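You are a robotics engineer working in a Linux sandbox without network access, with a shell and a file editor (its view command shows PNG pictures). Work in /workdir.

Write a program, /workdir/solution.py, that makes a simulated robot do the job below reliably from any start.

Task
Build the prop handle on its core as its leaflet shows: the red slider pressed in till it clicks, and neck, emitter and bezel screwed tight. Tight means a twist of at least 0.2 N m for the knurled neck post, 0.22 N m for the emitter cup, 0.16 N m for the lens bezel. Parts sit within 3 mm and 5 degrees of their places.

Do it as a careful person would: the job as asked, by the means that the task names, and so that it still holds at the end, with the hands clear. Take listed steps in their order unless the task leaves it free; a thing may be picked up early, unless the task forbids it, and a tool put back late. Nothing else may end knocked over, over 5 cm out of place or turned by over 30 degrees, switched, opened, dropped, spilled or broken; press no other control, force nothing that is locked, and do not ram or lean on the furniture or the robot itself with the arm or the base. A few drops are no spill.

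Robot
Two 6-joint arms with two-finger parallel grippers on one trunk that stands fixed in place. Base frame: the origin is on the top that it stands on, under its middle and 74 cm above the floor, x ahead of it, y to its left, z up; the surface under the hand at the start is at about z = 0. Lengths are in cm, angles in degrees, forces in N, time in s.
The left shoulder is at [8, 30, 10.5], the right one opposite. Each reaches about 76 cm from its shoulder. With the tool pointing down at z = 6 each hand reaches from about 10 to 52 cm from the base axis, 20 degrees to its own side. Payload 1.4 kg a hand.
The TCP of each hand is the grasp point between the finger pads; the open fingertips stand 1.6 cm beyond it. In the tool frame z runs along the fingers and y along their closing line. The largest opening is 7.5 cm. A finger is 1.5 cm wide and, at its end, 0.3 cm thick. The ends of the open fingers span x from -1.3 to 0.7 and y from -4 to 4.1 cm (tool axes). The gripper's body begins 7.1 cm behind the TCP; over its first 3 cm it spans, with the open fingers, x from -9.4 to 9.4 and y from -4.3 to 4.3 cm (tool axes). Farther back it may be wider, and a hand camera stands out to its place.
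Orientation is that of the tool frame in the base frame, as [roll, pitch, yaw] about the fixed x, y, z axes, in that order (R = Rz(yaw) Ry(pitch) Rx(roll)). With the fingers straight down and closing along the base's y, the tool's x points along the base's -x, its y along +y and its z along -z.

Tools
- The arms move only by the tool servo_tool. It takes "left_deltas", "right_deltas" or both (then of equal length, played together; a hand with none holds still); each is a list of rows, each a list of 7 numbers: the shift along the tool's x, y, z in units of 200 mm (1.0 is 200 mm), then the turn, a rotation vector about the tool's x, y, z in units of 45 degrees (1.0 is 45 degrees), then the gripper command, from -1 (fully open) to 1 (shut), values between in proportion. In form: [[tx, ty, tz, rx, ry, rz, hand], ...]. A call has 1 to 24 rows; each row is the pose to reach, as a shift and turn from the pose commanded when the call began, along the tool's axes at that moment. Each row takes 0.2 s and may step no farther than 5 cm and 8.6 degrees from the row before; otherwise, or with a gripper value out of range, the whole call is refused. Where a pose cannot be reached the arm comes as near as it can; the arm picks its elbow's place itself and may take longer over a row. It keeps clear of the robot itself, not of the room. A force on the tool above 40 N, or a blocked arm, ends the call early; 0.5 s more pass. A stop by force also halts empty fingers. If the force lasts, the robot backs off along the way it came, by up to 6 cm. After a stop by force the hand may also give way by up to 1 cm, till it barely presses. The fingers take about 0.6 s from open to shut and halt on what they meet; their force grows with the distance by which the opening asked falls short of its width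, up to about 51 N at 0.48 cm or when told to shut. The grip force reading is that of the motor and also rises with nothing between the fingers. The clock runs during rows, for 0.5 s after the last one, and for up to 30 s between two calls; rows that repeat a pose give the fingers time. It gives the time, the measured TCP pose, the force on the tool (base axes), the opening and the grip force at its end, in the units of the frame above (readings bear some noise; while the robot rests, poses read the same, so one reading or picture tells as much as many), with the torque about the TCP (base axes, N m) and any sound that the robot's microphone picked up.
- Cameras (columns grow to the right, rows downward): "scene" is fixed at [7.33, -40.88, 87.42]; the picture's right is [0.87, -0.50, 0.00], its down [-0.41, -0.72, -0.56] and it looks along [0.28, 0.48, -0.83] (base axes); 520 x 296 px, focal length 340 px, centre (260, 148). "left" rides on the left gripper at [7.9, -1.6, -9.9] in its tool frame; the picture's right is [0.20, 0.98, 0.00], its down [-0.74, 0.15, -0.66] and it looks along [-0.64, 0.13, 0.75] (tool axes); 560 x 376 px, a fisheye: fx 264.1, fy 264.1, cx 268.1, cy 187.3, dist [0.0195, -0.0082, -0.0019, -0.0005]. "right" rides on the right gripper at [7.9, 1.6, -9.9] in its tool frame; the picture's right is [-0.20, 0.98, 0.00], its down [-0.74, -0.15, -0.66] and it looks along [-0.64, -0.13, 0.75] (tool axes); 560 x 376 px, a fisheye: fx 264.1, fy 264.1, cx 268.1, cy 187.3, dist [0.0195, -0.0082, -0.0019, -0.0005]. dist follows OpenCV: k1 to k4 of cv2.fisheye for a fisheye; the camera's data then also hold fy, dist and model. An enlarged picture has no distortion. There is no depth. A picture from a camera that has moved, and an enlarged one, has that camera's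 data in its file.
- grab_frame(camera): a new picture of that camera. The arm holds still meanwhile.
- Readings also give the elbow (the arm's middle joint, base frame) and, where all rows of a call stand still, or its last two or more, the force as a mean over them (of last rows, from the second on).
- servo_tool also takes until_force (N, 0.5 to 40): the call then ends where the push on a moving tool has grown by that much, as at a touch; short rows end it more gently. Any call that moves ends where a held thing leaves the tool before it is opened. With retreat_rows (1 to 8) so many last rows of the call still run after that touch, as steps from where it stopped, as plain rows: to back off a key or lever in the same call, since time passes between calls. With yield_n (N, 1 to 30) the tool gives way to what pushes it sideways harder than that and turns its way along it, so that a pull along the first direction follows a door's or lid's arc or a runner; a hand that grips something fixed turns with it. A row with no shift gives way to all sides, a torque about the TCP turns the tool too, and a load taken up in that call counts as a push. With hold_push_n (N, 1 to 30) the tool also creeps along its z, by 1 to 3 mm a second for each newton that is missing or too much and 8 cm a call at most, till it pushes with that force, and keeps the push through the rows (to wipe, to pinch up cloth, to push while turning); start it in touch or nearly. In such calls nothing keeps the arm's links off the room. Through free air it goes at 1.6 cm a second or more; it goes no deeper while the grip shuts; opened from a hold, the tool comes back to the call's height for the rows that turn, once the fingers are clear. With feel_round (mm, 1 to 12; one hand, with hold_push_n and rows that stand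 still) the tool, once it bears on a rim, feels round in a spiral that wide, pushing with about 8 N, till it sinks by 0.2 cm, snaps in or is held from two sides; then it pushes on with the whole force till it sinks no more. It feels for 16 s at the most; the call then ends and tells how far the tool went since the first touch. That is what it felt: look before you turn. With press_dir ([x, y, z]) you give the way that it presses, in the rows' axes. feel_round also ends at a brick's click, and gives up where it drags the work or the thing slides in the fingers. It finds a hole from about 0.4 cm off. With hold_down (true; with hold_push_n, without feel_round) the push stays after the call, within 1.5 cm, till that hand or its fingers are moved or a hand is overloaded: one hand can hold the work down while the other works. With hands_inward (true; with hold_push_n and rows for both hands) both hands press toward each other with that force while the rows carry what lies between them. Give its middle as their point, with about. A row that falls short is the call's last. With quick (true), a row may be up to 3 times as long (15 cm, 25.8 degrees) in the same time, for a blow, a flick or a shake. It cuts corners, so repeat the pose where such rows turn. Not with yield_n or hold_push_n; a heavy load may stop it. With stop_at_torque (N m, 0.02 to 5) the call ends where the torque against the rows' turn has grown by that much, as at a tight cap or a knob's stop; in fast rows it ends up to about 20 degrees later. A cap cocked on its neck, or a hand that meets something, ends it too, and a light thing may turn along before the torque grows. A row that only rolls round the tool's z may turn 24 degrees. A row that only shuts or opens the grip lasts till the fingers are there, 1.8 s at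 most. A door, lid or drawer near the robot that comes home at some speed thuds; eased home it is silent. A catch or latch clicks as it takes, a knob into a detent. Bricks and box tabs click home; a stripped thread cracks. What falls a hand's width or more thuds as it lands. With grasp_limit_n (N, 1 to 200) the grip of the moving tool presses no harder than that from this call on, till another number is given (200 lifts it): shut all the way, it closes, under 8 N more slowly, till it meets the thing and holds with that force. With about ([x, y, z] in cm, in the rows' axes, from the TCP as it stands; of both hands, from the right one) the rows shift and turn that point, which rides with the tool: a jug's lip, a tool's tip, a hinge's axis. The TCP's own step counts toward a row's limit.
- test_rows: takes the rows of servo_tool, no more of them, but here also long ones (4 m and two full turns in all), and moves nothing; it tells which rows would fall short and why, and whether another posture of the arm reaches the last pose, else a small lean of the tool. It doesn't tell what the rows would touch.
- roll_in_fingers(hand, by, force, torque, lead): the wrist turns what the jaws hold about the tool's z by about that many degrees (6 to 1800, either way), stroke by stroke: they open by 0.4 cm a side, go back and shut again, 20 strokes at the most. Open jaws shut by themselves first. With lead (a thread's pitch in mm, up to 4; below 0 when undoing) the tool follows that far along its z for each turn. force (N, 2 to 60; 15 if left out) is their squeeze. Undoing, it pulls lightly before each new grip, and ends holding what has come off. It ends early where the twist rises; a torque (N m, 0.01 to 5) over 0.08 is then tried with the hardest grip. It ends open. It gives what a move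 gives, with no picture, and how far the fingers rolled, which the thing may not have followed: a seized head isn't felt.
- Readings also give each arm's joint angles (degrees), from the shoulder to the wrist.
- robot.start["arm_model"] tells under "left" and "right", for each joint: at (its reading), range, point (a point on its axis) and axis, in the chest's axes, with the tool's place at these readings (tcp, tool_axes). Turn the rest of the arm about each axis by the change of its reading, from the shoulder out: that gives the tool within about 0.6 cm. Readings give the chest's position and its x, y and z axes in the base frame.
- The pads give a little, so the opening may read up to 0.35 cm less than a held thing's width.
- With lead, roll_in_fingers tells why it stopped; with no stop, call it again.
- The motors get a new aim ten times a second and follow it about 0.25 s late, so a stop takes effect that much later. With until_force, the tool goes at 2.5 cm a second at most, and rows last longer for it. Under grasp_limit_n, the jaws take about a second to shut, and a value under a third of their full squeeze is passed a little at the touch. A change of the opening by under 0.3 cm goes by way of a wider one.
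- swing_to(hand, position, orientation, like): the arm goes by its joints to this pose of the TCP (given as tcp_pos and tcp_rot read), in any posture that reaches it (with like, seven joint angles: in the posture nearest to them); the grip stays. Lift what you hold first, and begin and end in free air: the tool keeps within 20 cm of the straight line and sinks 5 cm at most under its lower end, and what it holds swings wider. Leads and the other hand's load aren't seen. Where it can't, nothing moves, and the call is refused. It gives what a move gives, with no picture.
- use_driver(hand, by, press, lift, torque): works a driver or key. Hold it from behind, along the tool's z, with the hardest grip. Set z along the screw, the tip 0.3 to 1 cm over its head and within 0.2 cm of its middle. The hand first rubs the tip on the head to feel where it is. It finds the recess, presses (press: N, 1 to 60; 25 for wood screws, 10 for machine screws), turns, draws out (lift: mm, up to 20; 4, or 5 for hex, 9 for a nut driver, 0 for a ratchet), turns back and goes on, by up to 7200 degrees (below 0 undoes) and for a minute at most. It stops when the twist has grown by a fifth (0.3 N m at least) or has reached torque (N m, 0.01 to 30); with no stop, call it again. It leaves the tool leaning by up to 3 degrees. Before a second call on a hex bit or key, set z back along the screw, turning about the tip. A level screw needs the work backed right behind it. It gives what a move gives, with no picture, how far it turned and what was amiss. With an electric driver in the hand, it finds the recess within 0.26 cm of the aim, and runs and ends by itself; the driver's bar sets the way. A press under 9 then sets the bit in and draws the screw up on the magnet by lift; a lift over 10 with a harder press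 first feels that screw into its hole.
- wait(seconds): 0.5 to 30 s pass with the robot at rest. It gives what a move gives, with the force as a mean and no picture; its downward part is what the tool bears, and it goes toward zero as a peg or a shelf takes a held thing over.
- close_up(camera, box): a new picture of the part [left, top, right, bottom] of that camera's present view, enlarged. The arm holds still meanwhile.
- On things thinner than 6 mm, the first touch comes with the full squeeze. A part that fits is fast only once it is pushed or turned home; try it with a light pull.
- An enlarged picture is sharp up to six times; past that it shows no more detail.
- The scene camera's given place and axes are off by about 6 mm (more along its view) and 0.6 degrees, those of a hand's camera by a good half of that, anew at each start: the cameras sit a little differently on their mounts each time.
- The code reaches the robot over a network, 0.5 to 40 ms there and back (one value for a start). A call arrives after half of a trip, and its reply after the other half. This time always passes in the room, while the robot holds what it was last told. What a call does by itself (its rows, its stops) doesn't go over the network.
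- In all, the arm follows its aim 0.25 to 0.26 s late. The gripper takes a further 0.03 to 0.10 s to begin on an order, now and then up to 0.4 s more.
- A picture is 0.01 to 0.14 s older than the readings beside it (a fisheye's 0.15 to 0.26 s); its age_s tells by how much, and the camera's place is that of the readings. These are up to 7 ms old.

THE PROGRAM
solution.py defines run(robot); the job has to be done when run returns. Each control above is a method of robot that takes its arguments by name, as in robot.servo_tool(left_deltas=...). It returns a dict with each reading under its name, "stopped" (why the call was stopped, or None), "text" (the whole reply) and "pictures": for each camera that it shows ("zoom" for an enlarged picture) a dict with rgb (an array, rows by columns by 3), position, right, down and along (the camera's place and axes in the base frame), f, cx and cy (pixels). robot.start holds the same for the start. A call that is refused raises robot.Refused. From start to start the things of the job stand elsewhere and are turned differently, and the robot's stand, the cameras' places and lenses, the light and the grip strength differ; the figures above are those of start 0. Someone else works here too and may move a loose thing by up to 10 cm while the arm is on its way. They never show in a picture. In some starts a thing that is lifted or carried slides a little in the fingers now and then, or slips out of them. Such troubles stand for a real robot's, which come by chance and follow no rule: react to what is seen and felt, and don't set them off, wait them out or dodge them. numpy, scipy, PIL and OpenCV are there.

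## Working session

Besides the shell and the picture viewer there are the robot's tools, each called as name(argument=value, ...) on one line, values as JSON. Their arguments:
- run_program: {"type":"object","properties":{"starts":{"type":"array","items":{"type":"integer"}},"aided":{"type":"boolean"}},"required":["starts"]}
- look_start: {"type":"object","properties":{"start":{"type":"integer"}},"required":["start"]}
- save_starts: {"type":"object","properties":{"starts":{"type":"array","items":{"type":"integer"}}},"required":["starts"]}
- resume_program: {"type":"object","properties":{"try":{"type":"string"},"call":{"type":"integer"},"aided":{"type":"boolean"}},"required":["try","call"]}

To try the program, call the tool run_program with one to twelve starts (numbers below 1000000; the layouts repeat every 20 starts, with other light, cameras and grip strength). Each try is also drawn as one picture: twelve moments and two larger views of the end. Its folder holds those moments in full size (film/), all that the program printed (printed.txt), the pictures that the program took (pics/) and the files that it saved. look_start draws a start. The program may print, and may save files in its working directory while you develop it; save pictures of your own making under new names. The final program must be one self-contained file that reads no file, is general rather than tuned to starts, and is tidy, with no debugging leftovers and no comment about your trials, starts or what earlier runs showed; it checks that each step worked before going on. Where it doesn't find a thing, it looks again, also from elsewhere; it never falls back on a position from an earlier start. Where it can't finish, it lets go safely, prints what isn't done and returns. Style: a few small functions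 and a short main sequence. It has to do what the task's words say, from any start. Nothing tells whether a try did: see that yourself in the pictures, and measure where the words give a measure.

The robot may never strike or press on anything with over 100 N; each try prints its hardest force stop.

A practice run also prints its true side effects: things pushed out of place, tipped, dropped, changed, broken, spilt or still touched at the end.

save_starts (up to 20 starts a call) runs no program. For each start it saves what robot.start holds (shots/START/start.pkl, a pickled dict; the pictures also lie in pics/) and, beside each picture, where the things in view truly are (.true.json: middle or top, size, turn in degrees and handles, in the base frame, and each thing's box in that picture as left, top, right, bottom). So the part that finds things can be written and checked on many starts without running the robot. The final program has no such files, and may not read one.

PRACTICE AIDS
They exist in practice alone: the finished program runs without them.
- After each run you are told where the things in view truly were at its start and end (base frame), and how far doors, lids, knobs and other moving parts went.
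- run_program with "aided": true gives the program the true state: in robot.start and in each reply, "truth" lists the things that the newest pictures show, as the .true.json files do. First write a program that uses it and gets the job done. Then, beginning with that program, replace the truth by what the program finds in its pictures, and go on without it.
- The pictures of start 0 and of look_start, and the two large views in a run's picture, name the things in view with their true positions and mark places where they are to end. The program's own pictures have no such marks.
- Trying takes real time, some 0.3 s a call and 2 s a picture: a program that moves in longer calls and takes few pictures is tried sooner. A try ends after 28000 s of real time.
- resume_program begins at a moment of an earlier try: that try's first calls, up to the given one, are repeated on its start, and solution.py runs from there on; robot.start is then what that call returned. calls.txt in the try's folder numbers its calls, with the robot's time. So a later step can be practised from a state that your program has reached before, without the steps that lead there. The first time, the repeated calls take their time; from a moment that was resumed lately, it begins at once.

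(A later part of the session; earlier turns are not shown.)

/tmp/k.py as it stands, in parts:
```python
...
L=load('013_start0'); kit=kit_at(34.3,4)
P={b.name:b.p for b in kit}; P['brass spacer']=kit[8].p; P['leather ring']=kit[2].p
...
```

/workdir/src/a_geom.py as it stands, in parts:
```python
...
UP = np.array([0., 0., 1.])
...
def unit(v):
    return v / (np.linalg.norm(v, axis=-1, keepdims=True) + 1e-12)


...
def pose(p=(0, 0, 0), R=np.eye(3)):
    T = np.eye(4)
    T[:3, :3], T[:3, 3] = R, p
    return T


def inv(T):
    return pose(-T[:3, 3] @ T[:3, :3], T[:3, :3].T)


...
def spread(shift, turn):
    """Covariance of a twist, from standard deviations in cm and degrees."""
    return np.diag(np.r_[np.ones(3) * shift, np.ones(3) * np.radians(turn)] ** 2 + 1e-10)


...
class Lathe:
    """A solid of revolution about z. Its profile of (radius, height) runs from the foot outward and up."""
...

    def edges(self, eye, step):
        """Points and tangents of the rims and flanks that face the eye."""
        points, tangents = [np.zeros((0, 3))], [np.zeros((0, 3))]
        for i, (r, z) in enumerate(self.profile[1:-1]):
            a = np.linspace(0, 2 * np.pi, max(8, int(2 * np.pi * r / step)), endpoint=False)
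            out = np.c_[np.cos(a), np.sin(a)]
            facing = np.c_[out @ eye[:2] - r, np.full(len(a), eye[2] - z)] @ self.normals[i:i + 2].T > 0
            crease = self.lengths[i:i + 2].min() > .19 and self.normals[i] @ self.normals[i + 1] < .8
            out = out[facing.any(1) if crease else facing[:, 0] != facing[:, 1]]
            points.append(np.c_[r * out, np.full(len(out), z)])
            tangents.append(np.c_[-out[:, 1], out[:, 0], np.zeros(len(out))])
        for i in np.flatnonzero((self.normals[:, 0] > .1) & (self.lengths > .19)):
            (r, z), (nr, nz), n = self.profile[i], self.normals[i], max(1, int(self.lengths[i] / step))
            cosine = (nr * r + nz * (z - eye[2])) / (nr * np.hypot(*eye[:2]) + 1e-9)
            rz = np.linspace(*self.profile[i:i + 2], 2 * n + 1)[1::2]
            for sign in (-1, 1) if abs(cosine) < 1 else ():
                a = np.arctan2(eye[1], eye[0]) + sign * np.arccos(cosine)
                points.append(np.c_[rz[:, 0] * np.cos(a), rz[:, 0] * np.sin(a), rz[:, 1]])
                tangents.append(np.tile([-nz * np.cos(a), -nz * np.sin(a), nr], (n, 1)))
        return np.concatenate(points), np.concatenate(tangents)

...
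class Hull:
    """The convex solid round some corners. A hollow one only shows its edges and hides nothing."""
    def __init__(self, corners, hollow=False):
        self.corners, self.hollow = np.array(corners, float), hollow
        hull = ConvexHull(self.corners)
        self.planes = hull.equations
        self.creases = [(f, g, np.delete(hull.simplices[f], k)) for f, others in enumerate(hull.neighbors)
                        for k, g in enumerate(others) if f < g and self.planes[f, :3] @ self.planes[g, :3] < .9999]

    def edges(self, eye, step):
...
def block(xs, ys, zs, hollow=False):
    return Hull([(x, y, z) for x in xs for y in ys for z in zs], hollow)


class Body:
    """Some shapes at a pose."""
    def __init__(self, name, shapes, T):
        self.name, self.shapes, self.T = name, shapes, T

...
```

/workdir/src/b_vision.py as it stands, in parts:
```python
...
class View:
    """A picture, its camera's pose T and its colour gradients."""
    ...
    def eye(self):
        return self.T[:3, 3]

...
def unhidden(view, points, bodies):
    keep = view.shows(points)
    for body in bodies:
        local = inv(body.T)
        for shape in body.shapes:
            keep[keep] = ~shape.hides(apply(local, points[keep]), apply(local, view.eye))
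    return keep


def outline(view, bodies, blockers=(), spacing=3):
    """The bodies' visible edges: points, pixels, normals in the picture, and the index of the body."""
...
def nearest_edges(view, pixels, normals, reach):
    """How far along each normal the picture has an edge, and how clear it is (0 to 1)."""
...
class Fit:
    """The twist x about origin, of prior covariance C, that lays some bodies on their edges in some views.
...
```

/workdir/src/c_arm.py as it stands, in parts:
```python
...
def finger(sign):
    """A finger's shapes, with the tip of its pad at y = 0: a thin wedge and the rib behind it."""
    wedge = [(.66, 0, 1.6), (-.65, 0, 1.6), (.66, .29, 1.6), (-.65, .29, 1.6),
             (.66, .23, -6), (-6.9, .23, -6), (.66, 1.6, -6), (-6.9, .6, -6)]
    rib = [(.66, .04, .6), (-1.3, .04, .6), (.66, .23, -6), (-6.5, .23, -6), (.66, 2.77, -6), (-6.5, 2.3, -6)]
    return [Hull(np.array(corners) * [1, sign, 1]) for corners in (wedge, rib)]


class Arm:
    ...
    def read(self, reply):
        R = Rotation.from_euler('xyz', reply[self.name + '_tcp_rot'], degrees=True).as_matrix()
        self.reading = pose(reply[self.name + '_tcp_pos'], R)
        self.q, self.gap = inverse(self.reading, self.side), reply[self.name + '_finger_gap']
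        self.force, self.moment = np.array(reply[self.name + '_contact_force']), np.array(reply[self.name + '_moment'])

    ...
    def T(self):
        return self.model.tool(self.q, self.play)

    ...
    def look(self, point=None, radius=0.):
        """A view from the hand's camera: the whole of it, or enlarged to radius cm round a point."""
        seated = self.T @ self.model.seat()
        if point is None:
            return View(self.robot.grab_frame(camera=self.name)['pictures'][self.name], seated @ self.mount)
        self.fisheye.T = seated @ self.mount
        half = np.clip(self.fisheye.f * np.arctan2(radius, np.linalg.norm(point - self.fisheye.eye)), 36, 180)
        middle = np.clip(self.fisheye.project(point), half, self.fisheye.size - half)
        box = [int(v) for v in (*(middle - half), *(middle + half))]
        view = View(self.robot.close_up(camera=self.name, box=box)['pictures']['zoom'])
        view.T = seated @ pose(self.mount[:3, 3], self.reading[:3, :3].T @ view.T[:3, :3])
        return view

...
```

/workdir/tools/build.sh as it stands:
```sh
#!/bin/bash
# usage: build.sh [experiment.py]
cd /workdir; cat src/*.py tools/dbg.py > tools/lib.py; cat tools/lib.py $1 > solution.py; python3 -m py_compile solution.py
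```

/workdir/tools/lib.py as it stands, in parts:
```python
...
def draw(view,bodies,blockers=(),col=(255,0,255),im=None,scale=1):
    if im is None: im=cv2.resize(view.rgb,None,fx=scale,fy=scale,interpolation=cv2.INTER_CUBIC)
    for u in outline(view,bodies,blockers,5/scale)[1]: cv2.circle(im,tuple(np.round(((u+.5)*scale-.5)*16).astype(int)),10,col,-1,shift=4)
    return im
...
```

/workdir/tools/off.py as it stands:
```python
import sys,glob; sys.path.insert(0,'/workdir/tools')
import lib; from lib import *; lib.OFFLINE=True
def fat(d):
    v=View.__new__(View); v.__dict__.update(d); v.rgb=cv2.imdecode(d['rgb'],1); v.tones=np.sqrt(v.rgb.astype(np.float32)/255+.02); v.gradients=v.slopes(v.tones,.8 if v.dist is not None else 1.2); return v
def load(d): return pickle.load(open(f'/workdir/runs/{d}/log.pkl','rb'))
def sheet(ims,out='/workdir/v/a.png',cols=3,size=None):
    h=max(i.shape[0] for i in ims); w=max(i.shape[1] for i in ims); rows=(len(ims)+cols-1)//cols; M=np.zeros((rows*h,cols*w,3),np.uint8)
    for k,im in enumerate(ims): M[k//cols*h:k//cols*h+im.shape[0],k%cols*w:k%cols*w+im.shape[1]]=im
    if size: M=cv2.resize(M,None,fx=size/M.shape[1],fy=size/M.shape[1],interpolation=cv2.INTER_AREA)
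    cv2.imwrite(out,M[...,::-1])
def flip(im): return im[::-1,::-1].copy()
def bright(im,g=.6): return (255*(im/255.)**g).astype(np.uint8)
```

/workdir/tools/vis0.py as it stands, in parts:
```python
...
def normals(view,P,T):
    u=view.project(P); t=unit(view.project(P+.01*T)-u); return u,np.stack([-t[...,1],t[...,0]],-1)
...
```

View /workdir/v/a.png

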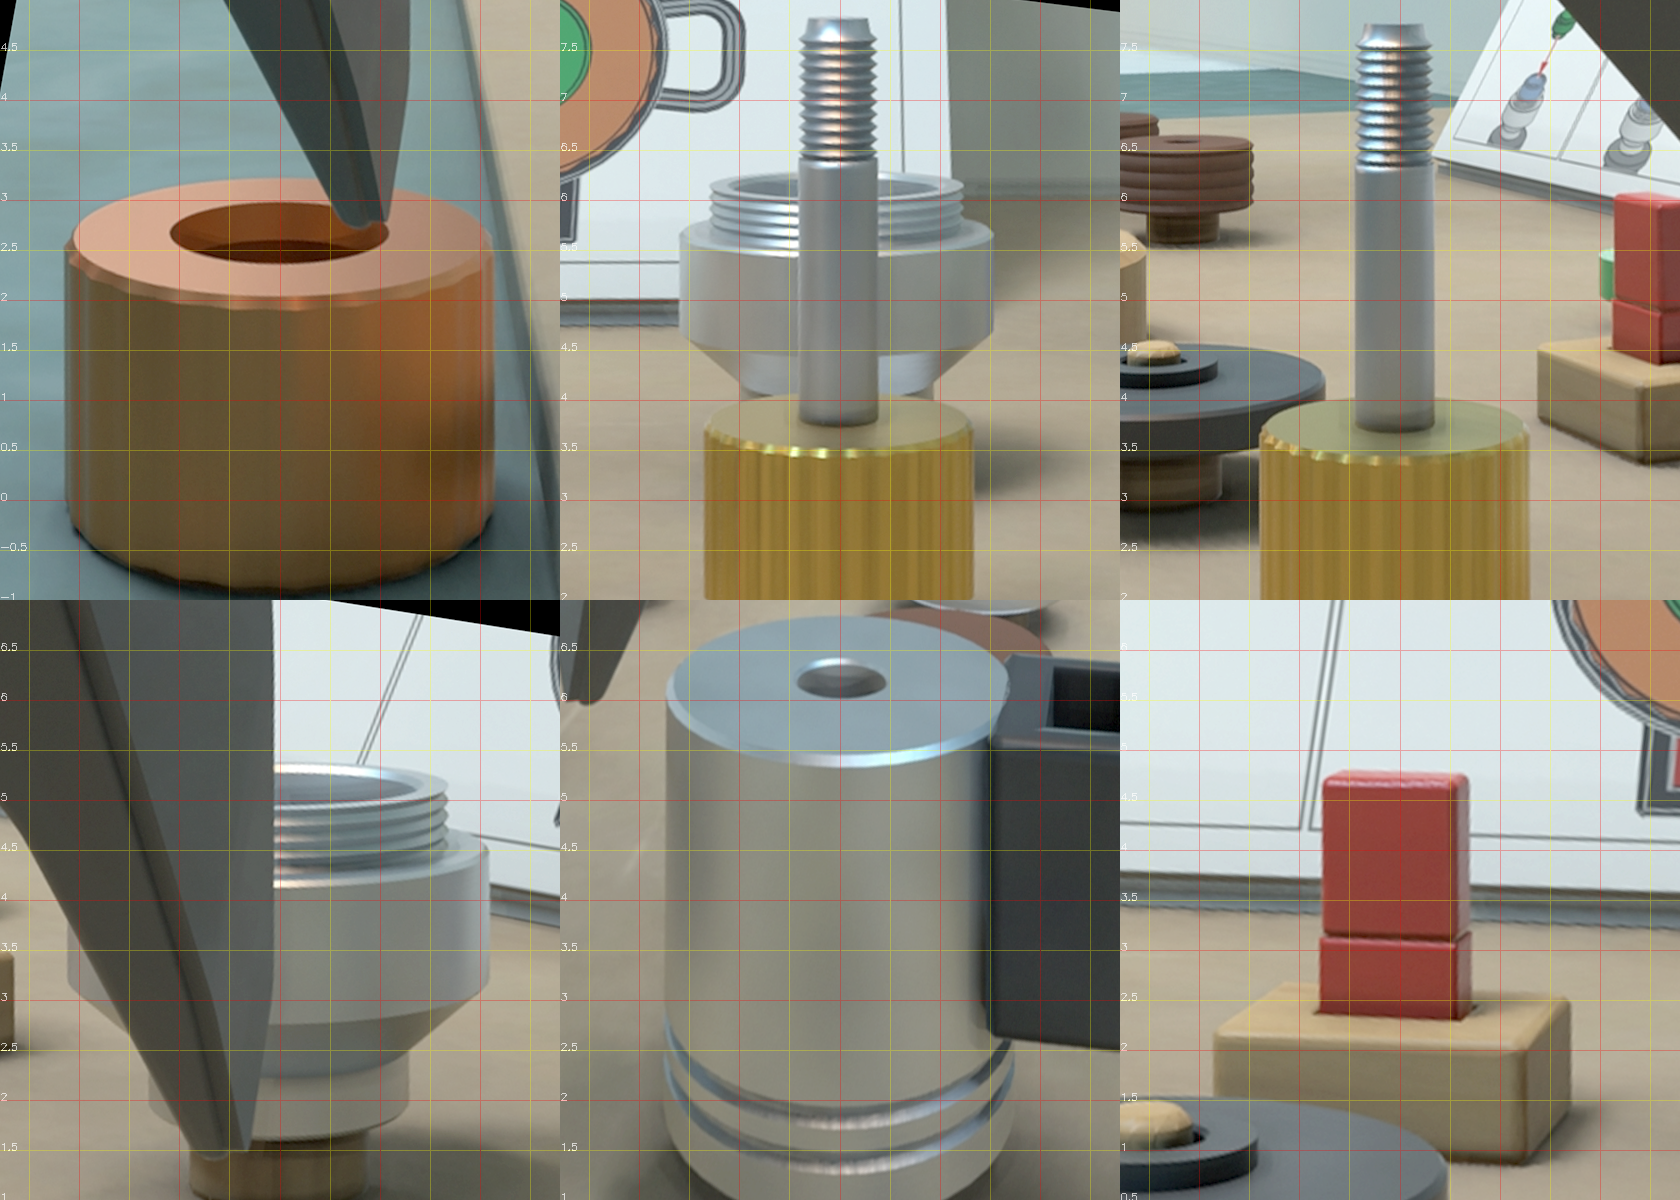

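```bash
cd /workdir; export OMP_NUM_THREADS=1 OPENBLAS_NUM_THREADS=1; python3 - <<'E'
p='src/a_geom.py'; s=open(p).read()
s=s.replace('''    def edges(self, eye, step):
        """Points and tangents of the rims and flanks that face the eye."""''','''    def edges(self, eye, step, fine):
        """Points (step apart) and tangents of the rims and flanks, without details smaller than fine."""''')
s=s.replace("crease = self.lengths[i:i + 2].min() > .19 and self.normals[i] @ self.normals[i + 1] < .8","crease = self.lengths[i + 1] > fine and self.normals[i] @ self.normals[i + 1] < .8")
s=s.replace("(self.lengths > .19)):","(self.lengths > fine)):")
s=s.replace("    def edges(self, eye, step):\n","    def edges(self, eye, step, fine):\n")
open(p,'w').write(s)
p='src/b_vision.py'; s=open(p).read()
s=s.replace("""        for shape in body.shapes:
            points, tangents = shape.edges(eye, spacing * np.linalg.norm(eye) / view.f)""","""        pixel = np.linalg.norm(eye - [0, 0, np.clip(eye[2], 0, body.height)]) / view.f
        for shape in body.shapes:
            points, tangents = shape.edges(eye, spacing * pixel, 5 * pixel)""")
open(p,'w').write(s)
p='src/a_geom.py'; s=open(p).read()
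s=s.replace("""        hull = ConvexHull(self.corners)
        self.planes = hull.equations""","""        hull = ConvexHull(self.corners)
        self.planes, self.top = hull.equations, self.corners[:, 2].max()""")
s=s.replace("self.name, self.shapes, self.T = name, shapes, T","self.name, self.shapes, self.T, self.height = name, shapes, T, shapes[0].top")
open(p,'w').write(s)
p='src/c_arm.py'; s=open(p).read()
s=s.replace("""        view = View(self.robot.close_up(camera=self.name, box=box)['pictures']['zoom'])
        view.T = seated @ pose(self.mount[:3, 3], self.reading[:3, :3].T @ view.T[:3, :3])
        return view""","""        return View(self.robot.close_up(camera=self.name, box=box)['pictures']['zoom'], seated @ self.mount)""")
open(p,'w').write(s)
E
cat > src/d_kit.py <<'E'
# ---------------------------------------------------------------- the kit

def ring(radius, height, chamfer=.08, hole=.46):
    return Lathe((hole, 0), (radius - chamfer, 0), (radius, chamfer), (radius, height - chamfer),
                 (radius - chamfer, height), (hole, height), (hole, 0))


def fin(radius):
    return Lathe((.46, 0), (.85, 0), (.85, .2), (radius - .06, .2), (radius, .26), (radius, .74), (radius - .06, .8),
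                 (.85, .8), (.85, 1), (.46, 1), (.46, 0))


def post(top):
    """The profile of a post with a threaded end."""
    return (.395, top - 1.42), (.365, top - 1.4), (.365, top - .2), (.3, top), (0, top)


def wire(corners, height, radius):
    """Straight pieces of round wire that lie level, from corner to corner."""
    pieces = []
    for a, b in zip(np.array(corners), np.array(corners[1:])):
        side = np.r_[unit(b - a)[::-1] * [-1, 1], 0]
        section = [radius * (side * np.cos(t) + UP * np.sin(t)) for t in np.linspace(0, 2 * np.pi, 12, endpoint=False)]
        pieces.append(Hull([np.r_[end, height] + s for end in (a, b) for s in section]))
    return pieces


SHAPES = {
    'belt ring': [ring(1.75, .5), *wire([(-.75, -1.4), (-.75, -3), (-.45, -3.38), (.45, -3.38), (.75, -3), (.75, -1.4)], .25, .17)],
    'collar': [ring(1.98, 1, .09)],
    'leather ring': [ring(1.735, 1.6, .12)],
    'brass spacer': [ring(1.8, .5)],
    'housing': [ring(1.75, 4.2), block((-3.15, -1.3), (-1.1, 1.1), (1.1, 4.2))],
    'slider': [block((-.35, .35), (-.7, .7), (0, 3.6))],
    'copper ring': [ring(1.75, .7, .15)],
    'neck': [Lathe((0, 0), (1.28, 0), (1.34, .06), (1.34, 1.74), (1.28, 1.8), (.395, 1.8), *post(5.8))],
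    'small fin': [fin(1.5)],
    'medium fin': [fin(1.9)],
    'large fin': [fin(2.3)],
    'cup': [Lathe((0, 0), (1.24, 0), (1.3, .06), (1.3, .6), (2.1, 1.2), (2.1, 2.42), (2.02, 2.5), (1.66, 2.5), (1.66, 3.2),
                  (1.42, 3.2), (1.42, 1.8), (0, 1.8))],
    'lamp': [Lathe((0, 0), (1.25, 0), (1.345, .1), (1.345, 2.2), (1.25, 2.3), (.95, 2.3), (.95, 1.4), (0, 1.4))],
    'lens': [Lathe((0, 0), (.8, 0), (.88, .1), (.88, .6), (1.335, .6), (1.335, 1.35), (1.02, 1.35), (1.02, 1.6), (.75, 1.85),
                   (.4, 2), (0, 2.05))],
    'bezel': [Lathe((1.75, 0), (2.07, 0), (2.14, .08), (2.14, 2.62), (2.07, 2.7), (1.1, 2.7), (1.1, 2.3), (1.75, 2.3), (1.75, 0))],
    'holder': [Lathe((0, 1.2), (4, 1.2), (4, 3.1), (3.9, 3.2), (0, 3.2))],
    'rod': [Lathe((0, 4), (.395, 4), *post(19.05))],
}
PEGS = [('belt ring', 0, 11), ('collar', 7.8, 26), ('leather ring', -7.8, 18.5), ('leather ring', 7.8, 11),
        ('leather ring', 0, 18.5), ('leather ring', 7.8, 18.5), ('brass spacer', 0, 33.5), ('brass spacer', -7.8, 26),
        ('brass spacer', -7.8, 11), ('housing', 0, 26), ('copper ring', -7.8, -26.6), ('small fin', -7.8, -11),
        ('medium fin', 7.8, -26.6), ('large fin', 0, -11), ('neck', 0, -18.8), ('cup', 7.8, -18.8)]


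def body(name, p):
    return Body(name, SHAPES[name], pose(p))


def kit_at(x, y):
    return [body(name, (x + dx, y + dy, 2)) for name, dx, dy in PEGS] + [body(n, (x - .8, y + .07, 0)) for n in ('holder', 'rod')]


E
tools/build.sh; cat > /tmp/m.py <<'E'
import sys; sys.path.insert(0,'/tmp')
from k import *
from scipy.spatial import cKDTree
from scipy.optimize import least_squares
V={i:fat(e['view']) for i,e in enumerate(L)}
# re-register every fisheye with the new shapes, carry to the zooms
for i,e in enumerate(L):
    if e['tag']=='fish':
        F=[Body('f',finger(s),e['T']@pose((0,s*3.75,0))) for s in (-1,1)]; e['F']=F
        f=Fit([V[i]],kit,V[i].eye,spread(.15,.3),F); V[i].T=inv(f.motion)@V[i].T; print(round(f.score,2),end=' ')
    else: V[i].T=V[e['fish']].T; e['F']=L[e['fish']]['F']
print()
def shapefit(make,a,idx,p,reaches=(10,6,4,3),sig=.15):
    a=np.array(a,float); a0=a.copy(); D=np.zeros((len(idx),2))
    for reach in reaches:
        M=[]
        for k,i in enumerate(idx):
            _,u,n,_=outline(V[i],[Body('b',make(a),pose(p))],L[i]['F'],4); u=u+D[k]; d,w=nearest_edges(V[i],u,n,reach); M.append((u+n*d[:,None],n,w))
        def res(x):
            o=[]; b=[Body('b',make(x[:len(a)]),pose(p))]
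            for k,(i,(q,n,w)) in enumerate(zip(idx,M)):
                _,u,m,_=outline(V[i],b,(),1.5); u=u+x[len(a):].reshape(-1,2)[k]; j=cKDTree(np.c_[u,np.abs(m)*6]).query(np.c_[q,np.abs(n)*6])[1]
                o.append(((u[j]-q)*n).sum(1)*w)
            return np.concatenate(o+[(x[:len(a)]-a0)/sig,x[len(a):]/1.5])
        x=np.r_[a,D.ravel()]
        for it in range(3):
            r=res(x); J=np.stack([(res(x+h*e)-res(x-h*e))/2/h for e,h in zip(np.eye(len(x)),[.008]*len(a)+[.5]*D.size)],1); J[np.abs(J)>250]=0
            w=1/(1+(r/(reach/4))**2)**2; x=x-np.linalg.solve(J.T@(J*w[:,None])+np.eye(len(x))*.1,J.T@(w*r))
        a=x[:len(a)]; D=x[len(a):].reshape(-1,2)
    print(a.round(3).tolist(),D.round(1).tolist())
    ims=[]
    for k,i in enumerate(idx):
        v=copy.copy(V[i]); v.centre=v.centre+D[k]; ims.append(flip(draw(v,[Body('b',make(a),pose(p))],L[i]['F'],im=bright(v.rgb,.6))))
    return ims
if __name__=='__main__':
  ims=[]
  ims+=shapefit(lambda a:[ring(1.75,4.2),block((a[0],a[1]),(-a[2],a[2]),(a[3],a[4])),block((a[5],a[6]),(-a[7],a[7]),(a[4]-.01,a[4]+.01),True)],[-3.1,-1.5,1.1,1.1,4.1,-2.8,-2,.75],[14,19,4],P['housing'],(16,10,6,4,3))
  ims+=shapefit(lambda a:[ring(1.75,.5),*wire([(-a[0],-1.4),(-a[1],-a[2]),(-a[3],-a[4]),(a[3],-a[4]),(a[1],-a[2]),(a[0],-1.4)],.25,a[5])],[.75,.75,3,.45,3.38,.17],[12,8,1],P['belt ring'])
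  sheet(ims)
  shapefit(lambda a:[Lathe((0,4),(a[0],4),*post(a[1]))],[.395,19.05],[21],P['rod'])
  shapefit(lambda a:[Lathe((0,1.2),(a[0],1.2),(a[0],a[1]-a[2]),(a[0]-a[2],a[1]),(0,a[1]))],[4,3.2,.1],[6,10,30],P['holder'])
  shapefit(lambda a:[Lathe((0,0),(1.24,0),(1.3,.06),(1.3,a[0]),(2.1,a[1]),(2.1,a[2]-.08),(2.02,a[2]),(1.66,a[2]),(1.66,a[3]),(a[4],a[3]),(a[4],a[5]),(0,a[5]))],[.6,1.2,2.5,3.2,1.42,1.8],[48,36],P['cup'],(20,12,6,3))
  shapefit(lambda a:[Lathe((0,0),(.8,0),(.88,.1),(.88,a[0]),(1.335,a[0]),(1.335,a[1]),(a[2],a[1]),(a[2],a[3]),(.75,a[4]),(.4,a[5]),(0,2.05))],[.6,1.35,1.02,1.6,1.85,2],[34],P['lens'])
E
time python3 /tmp/m.py
```

```text
0.64 0.63 0.68 0.69 0.69 0.65 0.64 0.64 0.68 0.68 0.7 0.75 
[-3.056, -1.515, 1.069, 1.066, 4.057, -2.765, -2.008, 0.798] [[2.7, 0.8], [-1.1, 1.9], [-0.7, 0.4]]
[0.711, 0.826, 3.002, 0.473, 3.339, 0.169] [[-0.7, 1.8], [1.7, 2.6], [-0.6, -0.8]]
[0.42, 19.056] [[2.8, 0.1]]
[3.992, 3.094, 0.203] [[-1.1, 2.6], [0.9, 3.9], [0.3, 1.2]]
[0.623, 1.218, 2.512, 3.221, 1.442, 1.75] [[-0.8, -0.9], [-0.1, 0.1]]
[0.661, 1.423, 1.02, 1.565, 1.88, 2.0] [[-2.0, 1.8]]
real	0m31.127s
user	0m29.591s
sys	0m1.405s
```

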